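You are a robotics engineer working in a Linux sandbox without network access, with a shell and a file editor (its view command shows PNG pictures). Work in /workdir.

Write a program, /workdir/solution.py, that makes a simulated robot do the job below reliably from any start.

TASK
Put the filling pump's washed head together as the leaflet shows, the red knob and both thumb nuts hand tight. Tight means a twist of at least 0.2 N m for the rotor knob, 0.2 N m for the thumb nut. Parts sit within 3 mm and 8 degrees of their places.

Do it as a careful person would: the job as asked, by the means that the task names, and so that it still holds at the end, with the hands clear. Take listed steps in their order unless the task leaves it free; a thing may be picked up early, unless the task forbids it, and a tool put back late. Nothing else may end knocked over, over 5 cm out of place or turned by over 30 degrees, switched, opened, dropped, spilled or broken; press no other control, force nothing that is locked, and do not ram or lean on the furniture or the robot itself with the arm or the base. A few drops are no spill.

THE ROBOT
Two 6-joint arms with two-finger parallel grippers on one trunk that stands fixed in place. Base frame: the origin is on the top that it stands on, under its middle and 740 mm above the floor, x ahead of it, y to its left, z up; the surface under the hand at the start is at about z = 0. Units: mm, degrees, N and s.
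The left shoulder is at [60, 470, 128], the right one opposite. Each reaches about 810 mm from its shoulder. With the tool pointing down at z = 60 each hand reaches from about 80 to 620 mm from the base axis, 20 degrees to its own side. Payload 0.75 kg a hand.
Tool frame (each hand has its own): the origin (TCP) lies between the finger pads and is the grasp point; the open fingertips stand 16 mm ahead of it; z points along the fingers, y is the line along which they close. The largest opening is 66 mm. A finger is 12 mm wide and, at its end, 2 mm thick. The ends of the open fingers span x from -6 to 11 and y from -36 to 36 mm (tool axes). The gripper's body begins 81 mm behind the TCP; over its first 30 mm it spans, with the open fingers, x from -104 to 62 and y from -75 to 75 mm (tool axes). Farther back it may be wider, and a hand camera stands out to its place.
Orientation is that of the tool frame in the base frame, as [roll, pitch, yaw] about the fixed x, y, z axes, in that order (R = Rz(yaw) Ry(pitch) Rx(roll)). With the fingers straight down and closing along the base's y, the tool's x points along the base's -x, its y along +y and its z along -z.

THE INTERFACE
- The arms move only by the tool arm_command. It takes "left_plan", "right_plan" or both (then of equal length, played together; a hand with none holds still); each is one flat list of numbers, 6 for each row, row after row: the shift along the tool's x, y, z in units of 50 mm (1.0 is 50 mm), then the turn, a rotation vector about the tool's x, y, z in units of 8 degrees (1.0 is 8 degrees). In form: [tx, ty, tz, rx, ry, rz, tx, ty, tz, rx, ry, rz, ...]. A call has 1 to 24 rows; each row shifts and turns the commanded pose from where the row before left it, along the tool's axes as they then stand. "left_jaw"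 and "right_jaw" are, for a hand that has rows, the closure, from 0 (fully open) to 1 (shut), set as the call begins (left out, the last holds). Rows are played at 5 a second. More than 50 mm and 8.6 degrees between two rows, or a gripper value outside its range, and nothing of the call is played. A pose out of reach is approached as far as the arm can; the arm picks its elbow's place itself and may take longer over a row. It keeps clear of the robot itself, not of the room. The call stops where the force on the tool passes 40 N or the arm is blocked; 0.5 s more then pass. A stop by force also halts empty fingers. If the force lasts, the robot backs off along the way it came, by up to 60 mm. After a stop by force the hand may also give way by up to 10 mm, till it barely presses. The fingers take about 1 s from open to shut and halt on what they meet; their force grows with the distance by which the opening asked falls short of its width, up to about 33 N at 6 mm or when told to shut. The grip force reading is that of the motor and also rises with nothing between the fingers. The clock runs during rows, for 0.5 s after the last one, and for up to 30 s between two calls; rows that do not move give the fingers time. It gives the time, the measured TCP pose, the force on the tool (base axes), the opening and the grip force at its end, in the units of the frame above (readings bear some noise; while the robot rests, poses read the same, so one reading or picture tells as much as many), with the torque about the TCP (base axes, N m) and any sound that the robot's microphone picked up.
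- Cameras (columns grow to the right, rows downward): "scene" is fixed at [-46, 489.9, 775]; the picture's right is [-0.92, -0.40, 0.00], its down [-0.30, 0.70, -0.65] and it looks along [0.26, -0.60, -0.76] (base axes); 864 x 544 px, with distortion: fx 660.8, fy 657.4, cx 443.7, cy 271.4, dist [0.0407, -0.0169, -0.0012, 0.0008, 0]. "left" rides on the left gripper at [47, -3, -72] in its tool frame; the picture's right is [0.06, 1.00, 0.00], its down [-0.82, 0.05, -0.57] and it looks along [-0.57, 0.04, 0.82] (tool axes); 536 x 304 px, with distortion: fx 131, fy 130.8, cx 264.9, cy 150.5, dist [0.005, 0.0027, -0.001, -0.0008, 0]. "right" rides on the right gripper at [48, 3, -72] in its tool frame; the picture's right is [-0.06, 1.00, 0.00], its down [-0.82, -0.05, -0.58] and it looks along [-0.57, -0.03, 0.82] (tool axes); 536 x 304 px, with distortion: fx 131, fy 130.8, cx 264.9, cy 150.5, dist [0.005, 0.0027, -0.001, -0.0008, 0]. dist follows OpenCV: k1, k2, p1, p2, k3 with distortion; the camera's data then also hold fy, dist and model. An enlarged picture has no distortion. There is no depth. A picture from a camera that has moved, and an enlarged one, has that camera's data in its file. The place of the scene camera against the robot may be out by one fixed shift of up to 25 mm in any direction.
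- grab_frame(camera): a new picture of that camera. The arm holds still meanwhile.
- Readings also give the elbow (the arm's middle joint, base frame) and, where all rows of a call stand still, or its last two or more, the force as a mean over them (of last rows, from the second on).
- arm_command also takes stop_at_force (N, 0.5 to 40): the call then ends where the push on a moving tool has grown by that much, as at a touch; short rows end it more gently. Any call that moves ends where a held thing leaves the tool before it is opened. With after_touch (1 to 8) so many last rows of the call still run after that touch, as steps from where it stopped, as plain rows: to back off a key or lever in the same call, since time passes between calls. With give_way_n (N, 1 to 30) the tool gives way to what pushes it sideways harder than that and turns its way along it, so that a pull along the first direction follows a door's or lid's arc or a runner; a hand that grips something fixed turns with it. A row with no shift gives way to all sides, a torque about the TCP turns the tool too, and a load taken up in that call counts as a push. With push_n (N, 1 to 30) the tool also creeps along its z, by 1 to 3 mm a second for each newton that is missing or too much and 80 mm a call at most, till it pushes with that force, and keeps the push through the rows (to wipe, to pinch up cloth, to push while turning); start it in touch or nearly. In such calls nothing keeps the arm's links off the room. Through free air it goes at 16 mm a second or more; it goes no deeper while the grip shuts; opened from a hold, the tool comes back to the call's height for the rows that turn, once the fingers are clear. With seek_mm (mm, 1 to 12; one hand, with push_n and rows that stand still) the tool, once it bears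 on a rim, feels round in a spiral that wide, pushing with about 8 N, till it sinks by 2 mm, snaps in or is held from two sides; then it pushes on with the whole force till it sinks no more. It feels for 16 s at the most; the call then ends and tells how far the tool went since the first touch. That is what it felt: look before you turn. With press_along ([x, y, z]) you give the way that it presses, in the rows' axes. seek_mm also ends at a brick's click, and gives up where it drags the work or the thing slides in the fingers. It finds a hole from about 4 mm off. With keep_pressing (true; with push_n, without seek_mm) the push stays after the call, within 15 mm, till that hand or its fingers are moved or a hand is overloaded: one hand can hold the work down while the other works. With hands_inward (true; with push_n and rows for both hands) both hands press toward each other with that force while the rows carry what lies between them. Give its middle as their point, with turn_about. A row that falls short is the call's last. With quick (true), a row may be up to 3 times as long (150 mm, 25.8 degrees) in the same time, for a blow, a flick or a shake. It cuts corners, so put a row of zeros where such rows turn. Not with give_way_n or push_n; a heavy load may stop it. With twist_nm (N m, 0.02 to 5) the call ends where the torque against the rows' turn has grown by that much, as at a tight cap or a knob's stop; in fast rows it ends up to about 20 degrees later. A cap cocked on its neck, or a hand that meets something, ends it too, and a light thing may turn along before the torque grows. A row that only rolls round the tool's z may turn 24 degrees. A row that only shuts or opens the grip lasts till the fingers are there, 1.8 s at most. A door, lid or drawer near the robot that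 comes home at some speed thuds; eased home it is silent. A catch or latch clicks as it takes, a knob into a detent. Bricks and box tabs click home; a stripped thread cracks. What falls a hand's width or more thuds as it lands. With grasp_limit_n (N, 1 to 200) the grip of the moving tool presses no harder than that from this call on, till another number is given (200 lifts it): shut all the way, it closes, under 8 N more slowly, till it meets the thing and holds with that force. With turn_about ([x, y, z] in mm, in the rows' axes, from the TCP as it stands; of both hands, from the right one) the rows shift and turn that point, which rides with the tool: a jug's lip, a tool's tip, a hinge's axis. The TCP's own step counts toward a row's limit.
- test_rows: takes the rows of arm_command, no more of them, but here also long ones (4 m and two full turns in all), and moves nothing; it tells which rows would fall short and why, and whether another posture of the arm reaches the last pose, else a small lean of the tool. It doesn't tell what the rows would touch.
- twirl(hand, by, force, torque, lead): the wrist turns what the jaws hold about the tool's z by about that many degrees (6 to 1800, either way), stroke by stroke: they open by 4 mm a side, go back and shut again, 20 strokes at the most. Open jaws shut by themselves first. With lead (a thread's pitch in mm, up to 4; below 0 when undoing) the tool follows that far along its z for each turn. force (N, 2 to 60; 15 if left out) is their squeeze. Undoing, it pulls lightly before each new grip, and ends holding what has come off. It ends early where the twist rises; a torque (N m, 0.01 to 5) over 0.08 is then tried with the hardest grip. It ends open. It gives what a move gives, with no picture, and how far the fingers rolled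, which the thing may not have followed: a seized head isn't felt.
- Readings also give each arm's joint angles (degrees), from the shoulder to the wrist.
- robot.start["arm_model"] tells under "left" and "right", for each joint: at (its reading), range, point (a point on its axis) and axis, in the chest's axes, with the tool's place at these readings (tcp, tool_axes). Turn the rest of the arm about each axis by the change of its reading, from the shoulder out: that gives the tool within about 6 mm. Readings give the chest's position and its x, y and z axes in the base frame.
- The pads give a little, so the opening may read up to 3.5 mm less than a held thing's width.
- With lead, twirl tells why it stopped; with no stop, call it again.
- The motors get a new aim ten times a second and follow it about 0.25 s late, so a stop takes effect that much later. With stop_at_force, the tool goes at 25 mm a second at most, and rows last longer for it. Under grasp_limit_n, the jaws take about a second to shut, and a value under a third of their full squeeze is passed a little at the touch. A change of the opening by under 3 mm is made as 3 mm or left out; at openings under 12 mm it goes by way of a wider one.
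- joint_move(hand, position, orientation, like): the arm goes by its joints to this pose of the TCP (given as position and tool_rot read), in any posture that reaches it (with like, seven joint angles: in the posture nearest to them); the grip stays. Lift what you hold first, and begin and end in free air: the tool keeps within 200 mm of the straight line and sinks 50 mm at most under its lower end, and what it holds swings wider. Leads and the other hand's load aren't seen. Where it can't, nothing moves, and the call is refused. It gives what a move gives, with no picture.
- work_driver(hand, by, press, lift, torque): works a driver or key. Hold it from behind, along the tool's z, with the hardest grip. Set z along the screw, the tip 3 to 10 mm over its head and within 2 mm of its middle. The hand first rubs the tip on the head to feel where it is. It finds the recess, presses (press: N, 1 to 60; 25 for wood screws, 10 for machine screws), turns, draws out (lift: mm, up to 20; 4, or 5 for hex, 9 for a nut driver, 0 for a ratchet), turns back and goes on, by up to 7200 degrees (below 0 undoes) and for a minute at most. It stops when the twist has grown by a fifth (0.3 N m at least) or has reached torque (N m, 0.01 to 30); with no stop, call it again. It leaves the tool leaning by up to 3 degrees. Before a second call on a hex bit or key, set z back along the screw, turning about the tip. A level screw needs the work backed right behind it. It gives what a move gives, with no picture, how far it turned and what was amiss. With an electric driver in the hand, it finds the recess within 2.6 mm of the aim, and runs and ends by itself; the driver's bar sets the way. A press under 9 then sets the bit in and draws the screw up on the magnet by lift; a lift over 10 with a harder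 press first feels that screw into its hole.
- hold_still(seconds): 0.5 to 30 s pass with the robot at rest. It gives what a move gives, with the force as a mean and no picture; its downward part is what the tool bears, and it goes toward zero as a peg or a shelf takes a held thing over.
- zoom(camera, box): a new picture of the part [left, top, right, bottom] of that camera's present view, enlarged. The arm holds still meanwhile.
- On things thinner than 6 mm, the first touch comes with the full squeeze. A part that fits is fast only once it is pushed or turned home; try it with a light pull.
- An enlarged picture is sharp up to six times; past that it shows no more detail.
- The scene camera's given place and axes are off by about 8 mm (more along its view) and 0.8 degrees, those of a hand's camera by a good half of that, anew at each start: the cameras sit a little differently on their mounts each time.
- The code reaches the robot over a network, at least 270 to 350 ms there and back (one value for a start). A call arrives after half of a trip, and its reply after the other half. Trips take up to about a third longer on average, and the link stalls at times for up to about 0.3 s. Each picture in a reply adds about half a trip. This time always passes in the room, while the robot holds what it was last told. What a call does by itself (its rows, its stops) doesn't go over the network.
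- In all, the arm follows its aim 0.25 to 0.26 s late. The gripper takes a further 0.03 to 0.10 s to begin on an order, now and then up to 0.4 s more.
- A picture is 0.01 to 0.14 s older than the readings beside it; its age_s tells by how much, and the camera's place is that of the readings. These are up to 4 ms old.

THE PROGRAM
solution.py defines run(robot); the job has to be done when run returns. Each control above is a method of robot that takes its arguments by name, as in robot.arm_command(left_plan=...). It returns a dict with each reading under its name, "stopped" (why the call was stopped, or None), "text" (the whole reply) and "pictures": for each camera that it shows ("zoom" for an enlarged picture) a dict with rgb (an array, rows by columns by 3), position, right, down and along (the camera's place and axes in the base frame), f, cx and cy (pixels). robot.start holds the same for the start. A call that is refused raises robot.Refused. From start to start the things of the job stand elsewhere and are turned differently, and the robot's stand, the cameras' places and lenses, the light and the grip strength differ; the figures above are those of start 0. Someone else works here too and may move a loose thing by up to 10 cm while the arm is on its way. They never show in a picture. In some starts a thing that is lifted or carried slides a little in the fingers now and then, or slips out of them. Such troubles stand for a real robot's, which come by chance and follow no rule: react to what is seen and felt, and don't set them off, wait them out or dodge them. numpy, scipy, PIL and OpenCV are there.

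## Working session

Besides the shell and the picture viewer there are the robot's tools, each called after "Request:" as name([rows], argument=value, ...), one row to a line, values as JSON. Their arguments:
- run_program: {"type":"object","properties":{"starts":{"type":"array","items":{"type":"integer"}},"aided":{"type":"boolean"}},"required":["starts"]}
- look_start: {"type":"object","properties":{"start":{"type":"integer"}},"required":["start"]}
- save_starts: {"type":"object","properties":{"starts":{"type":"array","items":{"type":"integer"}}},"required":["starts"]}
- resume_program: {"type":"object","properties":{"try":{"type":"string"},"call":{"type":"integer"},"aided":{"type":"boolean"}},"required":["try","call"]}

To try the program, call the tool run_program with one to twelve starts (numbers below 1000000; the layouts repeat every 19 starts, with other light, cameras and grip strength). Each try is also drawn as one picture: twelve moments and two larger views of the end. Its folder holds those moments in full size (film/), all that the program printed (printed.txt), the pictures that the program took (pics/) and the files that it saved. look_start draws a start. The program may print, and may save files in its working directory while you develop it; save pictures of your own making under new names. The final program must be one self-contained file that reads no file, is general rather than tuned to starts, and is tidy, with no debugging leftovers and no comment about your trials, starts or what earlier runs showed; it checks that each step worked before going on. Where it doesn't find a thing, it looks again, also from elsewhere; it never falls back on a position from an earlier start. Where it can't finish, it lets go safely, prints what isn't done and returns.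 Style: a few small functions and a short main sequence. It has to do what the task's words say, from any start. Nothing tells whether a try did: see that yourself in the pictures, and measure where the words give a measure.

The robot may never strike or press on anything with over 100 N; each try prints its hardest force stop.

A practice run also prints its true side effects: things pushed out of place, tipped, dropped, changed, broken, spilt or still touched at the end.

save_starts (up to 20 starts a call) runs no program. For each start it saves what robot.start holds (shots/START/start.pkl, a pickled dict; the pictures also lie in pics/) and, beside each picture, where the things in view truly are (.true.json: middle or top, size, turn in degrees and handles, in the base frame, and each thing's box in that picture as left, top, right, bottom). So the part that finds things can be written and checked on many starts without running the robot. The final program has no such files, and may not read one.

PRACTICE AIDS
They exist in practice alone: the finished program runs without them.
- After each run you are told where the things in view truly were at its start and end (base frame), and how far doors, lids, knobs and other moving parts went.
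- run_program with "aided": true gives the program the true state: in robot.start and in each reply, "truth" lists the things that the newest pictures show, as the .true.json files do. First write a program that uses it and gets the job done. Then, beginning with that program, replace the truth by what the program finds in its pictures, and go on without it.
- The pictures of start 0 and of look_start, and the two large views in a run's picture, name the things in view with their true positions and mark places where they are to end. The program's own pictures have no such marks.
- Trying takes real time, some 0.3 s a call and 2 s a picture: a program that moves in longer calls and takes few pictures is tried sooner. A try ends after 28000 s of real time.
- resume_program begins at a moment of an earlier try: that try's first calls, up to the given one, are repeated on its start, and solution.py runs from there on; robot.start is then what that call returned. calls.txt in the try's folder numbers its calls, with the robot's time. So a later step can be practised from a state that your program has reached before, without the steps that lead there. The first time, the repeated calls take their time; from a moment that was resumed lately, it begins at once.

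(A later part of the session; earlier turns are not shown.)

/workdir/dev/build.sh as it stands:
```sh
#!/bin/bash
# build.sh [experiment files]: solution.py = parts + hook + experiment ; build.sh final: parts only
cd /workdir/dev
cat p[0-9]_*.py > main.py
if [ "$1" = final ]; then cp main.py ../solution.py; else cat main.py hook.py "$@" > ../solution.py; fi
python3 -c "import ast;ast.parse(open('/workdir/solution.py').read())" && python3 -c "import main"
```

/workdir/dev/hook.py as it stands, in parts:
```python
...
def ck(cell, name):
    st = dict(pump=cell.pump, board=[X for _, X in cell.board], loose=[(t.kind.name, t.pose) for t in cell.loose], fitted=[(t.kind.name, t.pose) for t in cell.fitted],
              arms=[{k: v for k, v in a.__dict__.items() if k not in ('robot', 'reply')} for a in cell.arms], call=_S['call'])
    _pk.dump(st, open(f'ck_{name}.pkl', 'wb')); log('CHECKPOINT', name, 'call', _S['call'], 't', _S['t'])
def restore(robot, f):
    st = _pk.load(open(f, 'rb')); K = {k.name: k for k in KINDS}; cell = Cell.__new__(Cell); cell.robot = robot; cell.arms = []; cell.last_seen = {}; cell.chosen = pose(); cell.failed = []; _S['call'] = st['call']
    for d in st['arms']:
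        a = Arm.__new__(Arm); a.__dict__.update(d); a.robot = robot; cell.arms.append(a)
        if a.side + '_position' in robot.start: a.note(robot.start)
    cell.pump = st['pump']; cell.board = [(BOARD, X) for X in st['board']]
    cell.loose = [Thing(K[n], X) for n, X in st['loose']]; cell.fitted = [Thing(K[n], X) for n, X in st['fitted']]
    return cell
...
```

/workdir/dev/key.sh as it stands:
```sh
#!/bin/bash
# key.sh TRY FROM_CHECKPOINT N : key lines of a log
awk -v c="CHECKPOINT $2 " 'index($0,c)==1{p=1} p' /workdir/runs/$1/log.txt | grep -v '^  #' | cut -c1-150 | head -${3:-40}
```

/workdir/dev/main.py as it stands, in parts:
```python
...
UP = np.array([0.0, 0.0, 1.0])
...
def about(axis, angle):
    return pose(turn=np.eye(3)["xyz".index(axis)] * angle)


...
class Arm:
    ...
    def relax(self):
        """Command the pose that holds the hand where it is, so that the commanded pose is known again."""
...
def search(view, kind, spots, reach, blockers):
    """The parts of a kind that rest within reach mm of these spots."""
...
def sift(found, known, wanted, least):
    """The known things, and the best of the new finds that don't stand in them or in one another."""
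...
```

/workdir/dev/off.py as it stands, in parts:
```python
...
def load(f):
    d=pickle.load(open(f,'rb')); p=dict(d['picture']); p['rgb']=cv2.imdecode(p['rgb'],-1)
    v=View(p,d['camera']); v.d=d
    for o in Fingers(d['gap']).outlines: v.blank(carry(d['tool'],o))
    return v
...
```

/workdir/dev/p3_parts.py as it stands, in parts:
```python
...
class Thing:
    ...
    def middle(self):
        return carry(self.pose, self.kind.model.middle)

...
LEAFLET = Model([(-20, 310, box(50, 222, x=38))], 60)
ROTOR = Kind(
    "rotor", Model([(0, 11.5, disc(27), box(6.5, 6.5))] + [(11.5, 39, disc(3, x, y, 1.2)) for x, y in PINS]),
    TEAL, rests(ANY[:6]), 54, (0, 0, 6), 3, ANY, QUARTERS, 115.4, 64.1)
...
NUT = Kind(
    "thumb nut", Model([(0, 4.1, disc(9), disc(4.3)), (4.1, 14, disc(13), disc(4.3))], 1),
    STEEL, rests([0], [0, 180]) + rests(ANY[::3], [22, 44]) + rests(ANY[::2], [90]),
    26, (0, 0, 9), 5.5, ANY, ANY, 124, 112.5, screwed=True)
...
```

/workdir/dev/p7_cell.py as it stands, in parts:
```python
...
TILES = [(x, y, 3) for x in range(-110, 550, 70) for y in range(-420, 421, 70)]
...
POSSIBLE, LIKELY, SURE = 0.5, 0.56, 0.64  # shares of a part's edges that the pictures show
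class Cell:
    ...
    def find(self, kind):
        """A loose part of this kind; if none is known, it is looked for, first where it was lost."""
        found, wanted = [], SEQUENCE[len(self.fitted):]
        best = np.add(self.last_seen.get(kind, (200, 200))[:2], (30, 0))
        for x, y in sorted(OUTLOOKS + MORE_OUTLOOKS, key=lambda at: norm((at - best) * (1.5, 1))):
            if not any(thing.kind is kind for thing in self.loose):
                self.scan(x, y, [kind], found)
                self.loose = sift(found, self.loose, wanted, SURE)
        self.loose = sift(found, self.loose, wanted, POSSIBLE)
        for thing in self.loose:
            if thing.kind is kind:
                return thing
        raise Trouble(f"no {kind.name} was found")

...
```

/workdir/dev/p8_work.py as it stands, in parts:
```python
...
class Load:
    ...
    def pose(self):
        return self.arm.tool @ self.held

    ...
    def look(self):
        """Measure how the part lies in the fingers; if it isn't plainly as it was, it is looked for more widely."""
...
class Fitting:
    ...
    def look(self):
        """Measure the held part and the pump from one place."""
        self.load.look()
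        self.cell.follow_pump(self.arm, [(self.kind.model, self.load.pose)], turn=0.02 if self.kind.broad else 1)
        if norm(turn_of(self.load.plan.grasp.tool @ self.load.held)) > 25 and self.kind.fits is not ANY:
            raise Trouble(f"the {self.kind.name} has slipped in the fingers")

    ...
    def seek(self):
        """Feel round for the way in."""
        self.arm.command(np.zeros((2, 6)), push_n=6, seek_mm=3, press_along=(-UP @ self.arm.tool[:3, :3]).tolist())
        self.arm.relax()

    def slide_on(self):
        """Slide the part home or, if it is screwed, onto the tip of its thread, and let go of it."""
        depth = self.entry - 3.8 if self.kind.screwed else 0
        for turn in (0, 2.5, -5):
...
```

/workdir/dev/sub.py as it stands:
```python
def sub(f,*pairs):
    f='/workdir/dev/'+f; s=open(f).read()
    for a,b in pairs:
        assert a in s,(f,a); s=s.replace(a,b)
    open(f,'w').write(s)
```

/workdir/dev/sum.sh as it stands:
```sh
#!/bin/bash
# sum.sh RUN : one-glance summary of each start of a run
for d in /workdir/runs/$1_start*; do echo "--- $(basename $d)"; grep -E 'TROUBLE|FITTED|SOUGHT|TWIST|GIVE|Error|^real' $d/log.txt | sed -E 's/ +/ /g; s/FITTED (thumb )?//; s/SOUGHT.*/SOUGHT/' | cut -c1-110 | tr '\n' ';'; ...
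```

```bash
cd /workdir/dev; python3 - <<'E'
from sub import sub
sub('p7_cell.py',('self.loose = sift(found, self.loose, wanted, POSSIBLE)','self.loose = sift(found, self.loose, [kind], POSSIBLE)'))
sub('hook.py',("board=[X for _, X in cell.board], ","board=[X for _, X in cell.board], leaflet=[X for _, X in cell.leaflet], "),
 ("cell.pump = st['pump']; ","cell.pump = st['pump']; cell.leaflet = [(LEAFLET, X) for X in st.get('leaflet', [])]; "))
E
cd ..; dev/build.sh; dev/sum.sh 027 | cut -c1-700
```

```text
--- 027_start39
 rotor 230.5; SOUGHT; roller 296.5; roller 400.0; roller 476.7; roller 517.2; disc 554.8; TWIST 0.4484145758915486 at 87; TWIST 0.40764776111721074 at -138; knob 737.3; SOUGHT; track 814.9; cover 872.4; TWIST 0.4437113068537693 at -150; TWIST 0.42629148136157297 at -147; nut 1069.5; TWIST 0 at 119; TWIST 0.3509916274290827 at -138; TWIST 0.3893863734272217 at -135; nut 1259.8;real 2419 cpu 110;
--- 027_start50
 rotor 241.1; roller 278.6; roller 320.3; roller 364.0; roller 441.1; disc 484.0; SOUGHT; TWIST 0.46654516497856025 at 79; TWIST 0.47567016536109874 at -142; knob 744.3; track 801.4; TROUBLE stopped in row 5 (right hand): the held thing left the tool; the commanded pose is now the measured o; GIVE UP 0.0; TROUBLE the cover wasn't caught; GIVE UP 0.0; TROUBLE the cover wasn't caught; GIVE UP 0.0; TROUBLE the cover wasn't caught; GIVE UP 0.0; TROUBLE the cover wasn't caught; GIVE UP 0.0; TROUBLE the cover wasn't caught; GIVE UP 0.0; TROUBLE the cover wasn't caught; GIVE UP 0.0; TROUBLE the cover wasn't caught; GIVE UP 0.0; TROUBLE the cover couldn't be fitted;real 2166 cpu 133;
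--- 027_start51
 rotor 233.7; TROUBLE the roller isn't where it was; roller 300.5; roller 343.2; roller 418.8; roller 465.6; disc 505.4; TWIST 0 at 119; TWIST 0.3683660273866951 at 90; TWIST 0.3629316827982134 at -141; knob 708.7; track 757.6; cover 806.1; TWIST 0.3548681091715572 at 117; TWIST 0.40801575207940477 at -149; nut 996.6; TWIST 0 at 118; TWIST 0.36317842530138095 at -146; TWIST 0.44915543605968816 at -144; nut 1192.0;real 2309 cpu 108;
--- 027_start52
 rotor 235.5; roller 278.6; roller 330.6; roller 380.4; roller 461.4; disc 513.7; TWIST 0 at 120; TWIST 0.37170330006618835 at 103; TWIST 0.5254973365146858 at -156; knob 709.8; track 770.4; cover 811.8; TWIST 0 at 118; TWIST 0.3475182792192612 at -145; TWIST 0.3991700909826672 at -139; nut 1002.1; TWIST 0 at 120; TWIST 0.48329318948062433 at -102; TWIST 0.48865196943748945 at -146; nut 1213.8;real 2339 cpu 106;
--- 027_start53
 rotor 244.1; roller 281.7; roller 335.9; roller 422.5; roller 512.9; disc 555.6; TWIST 0 at 120; TWIST 0.38999494778790716 at 96; TWIST 0.42336220480117226 at -155; knob 741.7; track 788.8; cover 830.1; TWIST 0.3639086726705595 at 120; TWIST 0.365745303007371 at -146; nut 1026.5; TWIST 0 at 118; TWIST 0.45799477999551 at -140; TWIST 0.4108599976934799 at -138; nut 1228.4;real 2433 cpu 115;
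--- 027_start54
 rotor 223.9; TROUBLE the roller isn't where it was; roller 298.0; roller 349.2; roller 430.1; roller 487.0; disc 524.0; TWIST 0 at 120; TWIST 0 at 120; TWIST 0 at 119; TWIST 0.3196950349697752 at -140; TWIST 0.325568168853622 at -138; knob 738.2; track 785.7; TROUBLE the cover has slipped in the fingers; GIVE UP 35.4; TROUBLE the cover isn't where it was; cover 918.6; TWIST 0 at 119; TWIST 0.3198019168667226 at -85; TWIST 0.41510322520461956 at -156; nut 1136.9; TWIST 0.4195240792066117 at 120; TWIST 0.4504589675598843 at -146; nut 1331.5;real 2474 cpu 119;
--- 027_start55
 rotor 231.1; roller 275.9; roller 349.6; roller 423.3; roller 465.2; disc 525.7; TWIST 0 at 120; TWIST 0 at 119; TWIST 0.333732173812471 at -130; TWIST 0.5128085320263942 at -152; knob 727.3; SOUGHT; SOUGHT; track 826.4; cover 868.8; TWIST 0 at 119; TWIST 0.31675823608015236 at -128; TWIST 0.32988198973727517 at -131; nut 1071.8; TWIST 0.40076894828258575 at -145; TWIST 0.5533273113376488 at -154; nut 1313.1;real 2499 cpu 112;
--- 027_start56
 rotor 235.5; roller 275.8; roller 314.6; roller 356.1; roller 399.2; disc 434.9; TROUBLE no knob was found; TROUBLE no knob was found; TROUBLE no knob was found; TROUBLE no knob was found; TROUBLE no knob was found; TROUBLE the knob isn't where it was; TROUBLE no knob was found; TROUBLE no knob was found; TROUBLE the knob couldn't be fitted;real 1982 cpu 126;
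--- 027_start57
 TROUBLE the rotor isn't where it was; TROUBLE no rotor was found; TROUBLE no rotor was found; TROUBLE no rotor was found; TROUBLE no rotor was found; TROUBLE no rotor was found; TROUBLE no rotor was found; TROUBLE no rotor was found; TROUBLE the rotor couldn't be fitted;real 1505 cpu 121;
--- 027_start58
 SOUGHT; rotor 238.9; roller 281.5; roller 382.5; roller 457.1; roller 501.5; disc 541.0; SOUGHT; SOUGHT; SOUGHT; TROUBLE the knob doesn't go on; GIVE UP 23.2; TROUBLE stopped in row 4 (left hand): the held thing left the tool; the commanded pose is now the measured on; TWIST 0.452230060951686 at 49; TWIST 0.3750148400890176 at -156; knob 810.5; SOUGHT; track 890.6; cover 947.0; TWIST 0.3189209058762212 at -142; TWIST 0.34319954851706547 at -137; nut 1140.7; TWIST 0 at 119; TWIST 0.3601115897775066 at -136; TWIST 0.3901270173793226 at -134; nut 1331.9;real 2644 cpu 114;
--- 027_start59
 rotor 235.8; roller 276.7; roller 316.4; roller 364.9; roller 451.2; disc 498.0; TWIST 0 at 119; TWIST 0 at 118; TWIST 0.388394838063044 at -146; TWIST 0.43897688990902467 at -142; knob 769.3; track 816.5; cover 865.6; SOUGHT; TWIST 0 at 120; TWIST 0.3342141569230593 at -111; TWIST 0.4249703900810063 at -150; nut 1071.5; TWIST 0.3465774030573814 at -144; TWIST 0.4263039988948136 at -141; nut 1271.2;real 2487 cpu 113;
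--- 027_start65
 rotor 230.6; roller 266.4; roller 304.7; roller 344.8; roller 418.6; disc 460.2; TWIST 0 at 119; TWIST 0 at 119; TWIST 0 at 119; TWIST 0.3815861246390897 at -68; TWIST 0.469870907869244 at -156; knob 666.4; track 722.1; cover 768.9; SOUGHT; TWIST 0 at 120; TWIST 0 at 120; TWIST 0.35870375596572446 at -97; TWIST 0.4516444271681381 at -138; nut 1012.3; TWIST 0 at 119; TWIST 0.33720743298980566 at -85; TWIST 0.43953434842125094 at -156; nut 1197.7;real 2382 cpu 111;
```

```bash
cd /workdir; dev/key.sh 027_start58 6 62; echo; dev/key.sh 027_start54 8 42
```

```text
CHECKPOINT 6 call 484 t 541.0
===== knob 541.0
  plan left  0 0.0 final
    v102 KNOB 0.76 n146 at [216.  324.3  16.5] tilt 0.8 yaw -0.1
    INSP knob [215.2 324.7  17.4] 0.79 1 -> [216.  324.3  16.5] 0.76 1
  plan left  0 -1.0 final
  pick [216.  324.3  16.5] 1 truth None
    v103 KNOB 0.73 n105 at [216.8 324.1  51.6] tilt 2.1 yaw -0.4
    held [1.4 0.1 1.6] [0.5 1.5 0. ] 24.7
    v104 KNOB 0.73 n109 at [176.5  40.5 140.4] tilt 1.5 yaw 143.0
    held [1.3 0.1 2. ] [ 0.6 -0.3  0.1] 24.7
    v105 Group 0.56 n356 at [175.6  40.4  93.4] tilt 0.1 yaw 98.6
    pump left [-2.2 -2.1  0. ] 0.5 z 0.1
    v106 KNOB 0.71 n106 at [178.7  40.2 130.6] tilt 0.4 yaw 143.6
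    held [1.1 0.1 2.2] [0.9 0.1 0.1] 24.7
    v107 Group 0.56 n349 at [175.6  40.6  93.4] tilt 0.1 yaw 98.7
    pump left [ 0.2 -0.1 -0. ] 0.1 z 0.1
    lined [-0.1  0.5 14.1] turn [0.1 0.1 0. ]
    lowered False [-0.2  0.3 10.1] turn [ 0.4  0.6 -0.2]
    SOUGHT [2.3 2.1 6.8] turn [ 0.3  2.  -0.1]
    lowered False [2.1 2.5 6.8] turn [ 0.5  0.3 -0.4]
    v108 KNOB 0.74 n107 at [180.3  40.1 139. ] tilt 1.4 yaw 143.7
    held [0.9 0.1 2.9] [ 0.5 -1.6  0.2] 24.7
    v109 Group 0.55 n345 at [175.5  40.7  93.4] tilt 0.1 yaw 98.9
    pump left [ 0.1  0.1 -0. ] 0.2 z 0.1
    v110 KNOB 0.70 n103 at [180.5  40.6 132.4] tilt 0.5 yaw 143.9
    held [0.8 0.1 3. ] [ 0.6 -1.4  0.2] 24.7
    v111 Group 0.54 n340 at [175.6  40.6  93.4] tilt 0.1 yaw 98.8
    pump left [-0.2 -0.1  0. ] -0.1 z 0.1
    lined [ 0.6  0.3 11.9] turn [ 0.1 -0.3 -0.2]
    lowered False [-0.7 -0.1  9.7] turn [-0.   0.3 -0.2]
    SOUGHT [-4.2  3.4  6.9] turn [-0.4  0.3  0. ]
    lowered False [-1.6  1.   6.4] turn [ 0.1  0.2 -0. ]
    v112 KNOB 0.56 n111 at [177.7  40.6 140.5] tilt 15.7 yaw 143.6
    held [1.3 0.3 4.9] [  1.7 -17.2   0.3] 24.3
    v113 Group 0.56 n341 at [175.5  40.5  93.4] tilt 0.1 yaw 98.7
    pump left [-0.   0.2  0. ] -0.1 z 0.1
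    v114 KNOB 0.57 n107 at [177.8  40.3 132. ] tilt 2.7 yaw 143.6
    held [1.8 0.1 4.6] [  0.4 -19.4   0.1] 23.9
    v115 Group 0.66 n219 at [175.8  40.7  93.4] tilt 0.1 yaw 98.0
    pump left [ 0.1 -0.4 -0. ] -0.7 z 0.1
    lined [-0.4 -0.3 12.1] turn [-0.1 -0.   0. ]
    lowered False [-0.9  1.   9.4] turn [ 0.4  0.7 -0.2]
    SOUGHT [2.7 2.2 6.2] turn [0.7 1.4 0.8]
    lowered False [2.7 2.2 6.2] turn [0.7 1.4 0.8]
  TROUBLE the knob doesn't go on
  GIVE UP 23.2
  TROUBLE stopped in row 4 (left hand): the held thing left the tool; the commanded pose is now the measured one
    v116 Group 0.51 n554 at [172.7  50.3  93.4] tilt 0.1 yaw 102.6
    pump left [10.   1.7 -0. ] 4.6 z 0.1
    v117 KNOB 0.70 n149 at [172.9  50.6 123.9] tilt 1.6 yaw 102.6
  CHECK knob (array([ 0.5, -0.3,  7.6]), np.float64(0.7), np.float64(1.6))
    tw -0.01 True
    v118 KNOB 0.65 n151 at [174.6  47.  124.1] tilt 0.4 yaw 102.5
    INSP knob [172.9  50.6 123.9] 0.7 2 -> [174.6  47.  124.1] 0.65 0
  regrip left left 7.9 off [0.3 0.2 0. ] None elbow 74
    tw 0.03 True
    tw -0.02 True
    v119 KNOB 0.67 n154 at [174.5  46.8 122.9] tilt 1.1 yaw 0.0
    INSP knob [174.6  46.9 124.1] 0.7 0 -> [174.5  46.8 122.9] 0.67 1
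  regrip left left 6.7 off [ 0.1  0.3 -0.3] None elbow 74
    tw 0.06 True

CHECKPOINT 8 call 570 t 785.7
===== cover 785.7
  plan right  0 0.0 final
    v138 Group 0.53 n836 at [250.7 -45.2  94.2] tilt 0.3 yaw -88.0
    pump right [-0.3 -0.4  0. ] -0.3 z -0.0
    v139 Group 0.51 n815 at [250.8 -45.1  94.2] tilt 0.4 yaw -88.0
    pump right [-0.1 -0.   0. ] -0.1 z 0.0
  plan right  0 0.0 final
    v140 COVER 0.76 n357 at [ 120.2 -328.3   20. ] tilt 0.6 yaw -57.8
    INSP cover [ 119.4 -328.9   18.9] 0.69 1 -> [ 120.2 -328.3   20. ] 0.76 1
  plan right  0 -1.0 final
  pick [ 120.2 -328.3   20. ] 1 truth None
    v141 COVER 0.73 n314 at [ 120.2 -327.3   49.8] tilt 10.5 yaw -58.4
    held [-0.   0.9  0.6] [11.1  2.2 -0.2] 35.4
    v142 COVER 0.82 n305 at [235.2 -45.4 139.4] tilt 16.9 yaw -87.4
    held [0.1 0.2 0.1] [28.6  1.9 -0.3] 35.4
    v143 Group 0.54 n249 at [251.4 -45.6  94.2] tilt 0.4 yaw -88.0
    pump right [0.5 0.6 0. ] 0.0 z 0.0
  TROUBLE the cover has slipped in the fingers
  GIVE UP 35.4
    BIGMISS right [-1.7 10.8  1.2]
    v144 COVER 0.18 n289 at [ 116.  -319.3   45.5] tilt 8.2 yaw -61.7
    v144 COVER 0.68 n244 at [ 120.6 -311.7   57.8] tilt 38.1 yaw -61.3
    held [-0.1  0.4  0.4] [-9.3 -4.4 -2.2] 35.9
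    BIGMISS right [-0.7 10.2  5.3]
    v145 Group 0.65 n369 at [251.8 -46.2  94.2] tilt 0.4 yaw -88.0
    pump right [0.7 0.4 0. ] 0.0 z 0.0
    v146 COVER 0.36 n325 at [235.7 -46.4 115.1] tilt 1.7 yaw -87.9
    v147 Group 0.61 n280 at [250.9 -45.7  94.3] tilt 0.4 yaw -87.9
    pump right [-0.5 -0.8  0. ] 0.1 z 0.0
    v148 COVER 0.32 n269 at [230.9 -46.9 113.6] tilt 17.3 yaw -87.0
  CHECK cover None
  plan right BEHIND 10 10.9 final
    v149 Group 0.48 n712 at [252.4 -45.3  94.2] tilt 0.4 yaw -87.6
    pump right [-0.2  1.5 -0. ] 0.3 z -0.0
    v150 Group 0.44 n685 at [252.3 -45.2  94.2] tilt 0.3 yaw -87.6
    pump right [-0. -0. -0.] 0.0 z -0.0
  plan right BEHIND 10 10.9 final
    v151 COVER 0.23 n387 at [ 129.6 -328.5   19.8] tilt 1.9 yaw -56.2
  TROUBLE the cover isn't where it was
    v152 Group 0.67 n357 at [251.7 -46.1  94.2] tilt 0.3 yaw -87.8
    pump right [ 0.9 -0.6 -0. ] -0.2 z -0.0
```

```bash
cd /workdir; awk '/v107 Group/{p=1} /v108 KNOB/{exit} p' runs/027_start58/log.txt | cut -c1-330; echo; grep -h -B1 -A2 SOUGHT runs/02[567]_start*/log.txt | grep -v '^  #' | grep -c SOUGHT; for f in runs/02[567]_start*/log.txt; do awk -v f=$f '/^=====/{k=$2} /lined|lowered|SOUGHT/{ if(k=="knob"||k=="thumb"){ s=$0; sub(/turn.*/,"",s); gsub(/ +/," ",s); a=a s} } /FITTED|TROUBLE/{ if(a ~ /False/) print substr(f,6,11),k,a,$1; a=""}' $f; done | cut -c1-420
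```

```text
    v107 Group 0.56 n349 at [175.6  40.6  93.4] tilt 0.1 yaw 98.7
    pump left [ 0.2 -0.1 -0. ] 0.1 z 0.1
  #512 573.7  L=1 | [175.2, 38.4, 139.6] F [0.8, -2.0, 1.9] M [-0.26, -0.11, -0.02] g 24.7 32.8  
  #513 574.7  L=1 | [174.8, 37.9, 140.1] F [-3.5, 11.5, -2.1] M [0.12, -0.03, -0.02] g 24.7 33.4  
  #514 575.8  L=1 | [176.0, 37.5, 139.6] F [-1.6, 7.0, 0.1] M [0.23, 0.14, 0.01] g 24.7 32.6  
    lined [-0.1  0.5 14.1] turn [0.1 0.1 0. ]
  #515 576.8  L=1 | [176.0, 38.3, 136.1] F [0.4, -2.5, 5.4] M [0.2, 0.16, 0.05] g 24.7 32.3  
  #516 577.8  L=1 | [176.1, 38.0, 135.6] F [-0.1, -3.2, 11.4] M [0.33, 0.05, -0.01] g 24.7 32.9  
  #517 578.9  L=1 | [176.1, 37.8, 135.6] F [2.6, -2.9, 17.7] M [0.35, 0.33, 0.01] g 24.7 32.9  
    lowered False [-0.2  0.3 10.1] turn [ 0.4  0.6 -0.2]
  #518 594.4  L=2 push_n=6 seek_mm=3 | [172.2, 37.6, 132.3] F [-0.7, 6.1, -4.1] M [0.0, 0.08, -0.01] g 24.7 33.0 STOP the left tool went since the first touch: [-4.0, 0.3, -3.4] / stopped in row 2 (left hand): it sank and bears again, or is held from two sides; the commanded pose is now the measured one
  #519 595.4 joint hand=left position=[173.4404240784109, 35.54299137586119, 142.24204247017198] orientation=[-178.89885926728942, -4.9383513454614985, -37.43925725158951] like=[77.3, 17.7, 0.0, 84.7, -4.2, 76.0, -139.3] | [172.3, 37.9, 132.3] F [-1.2, 3.1, -2.1] M [-0.11, -0.13, 0.0] g 24.7 33.0  
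  #520 596.5 joint hand=left position=[173.5402617417341, 35.84405196412668, 142.2379632208518] orientation=[-178.79700142817455, -4.84064476223552, -37.541153118357926] like=[77.2, 17.7, 0.0, 84.7, -4.2, 76.1, -139.4] | [172.5, 37.9, 132.5] F [-0.1, 2.0, -2.8] M [-0.13, -0.1, -0.04] g 24.7 33.4  
    SOUGHT [2.3 2.1 6.8] turn [ 0.3  2.  -0.1]
  #521 597.7  L=1 | [173.0, 37.4, 132.3] F [-6.0, 13.7, 2.5] M [-0.23, -0.14, 0.04] g 24.7 32.9  
    lowered False [2.1 2.5 6.8] turn [ 0.5  0.3 -0.4]
  #522 599.0  L=2 | [174.1, 37.4, 143.3] F [-0.4, 0.2, -6.0] M [-0.25, -0.11, 0.0] g 24.7 32.8  
  #523 600.0  L=1 | [177.7, 37.9, 147.4] F [-2.5, 12.5, -2.9] M [-0.29, 0.01, -0.02] g 24.7 33.5  

48
025_start31 thumb  lined [-1. 0.2 15.9]  lowered False [-0.8 -4.3 10.2]  SOUGHT [-0. -0.5 1.9]  lowered True [-0. -0.5 1.9]  FITTED
026_start41 knob  lined [ 0.1 0.3 12.7]  lowered False [-0.2 -0.7 7.9]  SOUGHT [-0.6 -0.7 7. ]  lowered True [-0.4 -0.7 6.9]  FITTED
026_start41 thumb  lined [ 0.2 0.8 13.6]  lowered False [ 0.5 0.4 11. ]  SOUGHT [-0.6 -0.4 8.9]  lowered True [0. 0.1 8.7]  FITTED
026_start45 knob  lined [-1.2 1.6 8.1]  lowered False [-1. 1.3 8. ]  SOUGHT [-0.1 0.4 7.5]  lowered True [-0.6 1.1 7. ]  TROUBLE
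027_start50 knob  lined [ 0. 0.1 11.2]  lowered False [-0.7 -0.2 7.9]  SOUGHT [-0.4 -0.3 7.1]  lowered True [-0.6 -0.8 6.9]  FITTED
027_start58 knob  lined [-0.1 0.5 14.1]  lowered False [-0.2 0.3 10.1]  SOUGHT [2.3 2.1 6.8]  lowered False [2.1 2.5 6.8]  lined [ 0.6 0.3 11.9]  lowered False [-0.7 -0.1 9.7]  SOUGHT [-4.2 3.4 6.9]  lowered False [-1.6 1. 6.4]  lined [-0.4 -0.3 12.1]  lowered False [-0.9 1. 9.4]  SOUGHT [2.7 2.2 6.2]  lowered False [2.7 2.2 6.2]  TROUBLE
027_start59 thumb  lined [-0.1 0.4 15.8]  lowered False [ 0.3 0.5 11.1]  SOUGHT [0.3 0.1 8.1]  lowered True [0.3 0.1 8.1]  FITTED
027_start65 thumb  lined [ 0.6 0.5 15.4]  lowered False [-1.5 0.9 9.7]  SOUGHT [-1.3 0.7 6.9]  lowered True [-1.3 0.7 6.9]  FITTED
```

```bash
cd /workdir/dev; python3 - <<'E'
from sub import sub
sub('p8_work.py',('''        """Feel round for the way in."""
''','''        """Feel round for the way in. That bends the arm, so a part that has sunk only a little is measured again."""
'''),('''.tolist())
        self.arm.relax()

    def slide_on''','''.tolist())
        self.arm.relax()
        if self.kind.screwed:
            self.look()

    def slide_on'''))
E
cd ..; dev/build.sh; python3 - <<'E'
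import sys; sys.path.insert(0,'/workdir/dev')
from off import *
import re
# offline check of leaflet blocker on the false finds of start 38 and the moved rotor of 57
for tr,kind in (('026_start38',NUT),('027_start57',ROTOR)):
    L=[(LEAFLET,pose((431,-122,-4),UP*-2)@about('y',30))]
    for f in sorted(glob.glob(f'/workdir/runs/{tr}/v*.pkl'))[10:70]:
        v=load(f)
        if v.f>300: continue
        a=[t for t in search(v,kind,np.array(TILES),40,[]) if t.score>.48 and t.middle[0]>380]
        b=[t for t in search(v,kind,np.array(TILES),40,L) if t.score>.48 and t.middle[0]>380]
        if a: print(f[-22:],len(a),len(b),[(t.middle.round(),round(t.score,2)) for t in b[:2]])
E
```

```text
s/026_start38/v013.pkl 5 1 [(array([424., -20.,  16.]), np.float64(0.52))]
s/026_start38/v035.pkl 2 2 [(array([428., 316.,  14.]), np.float64(0.51)), (array([480., 278.,  17.]), np.float64(0.49))]
s/026_start38/v067.pkl 1 0 []
s/026_start38/v069.pkl 2 1 [(array([420., -43.,  12.]), np.float64(0.48))]
s/026_start38/v070.pkl 1 0 []
s/027_start57/v064.pkl 10 10 [(array([430., 182.,  18.]), np.float64(0.57)), (array([431., 182.,  18.]), np.float64(0.53))]
```

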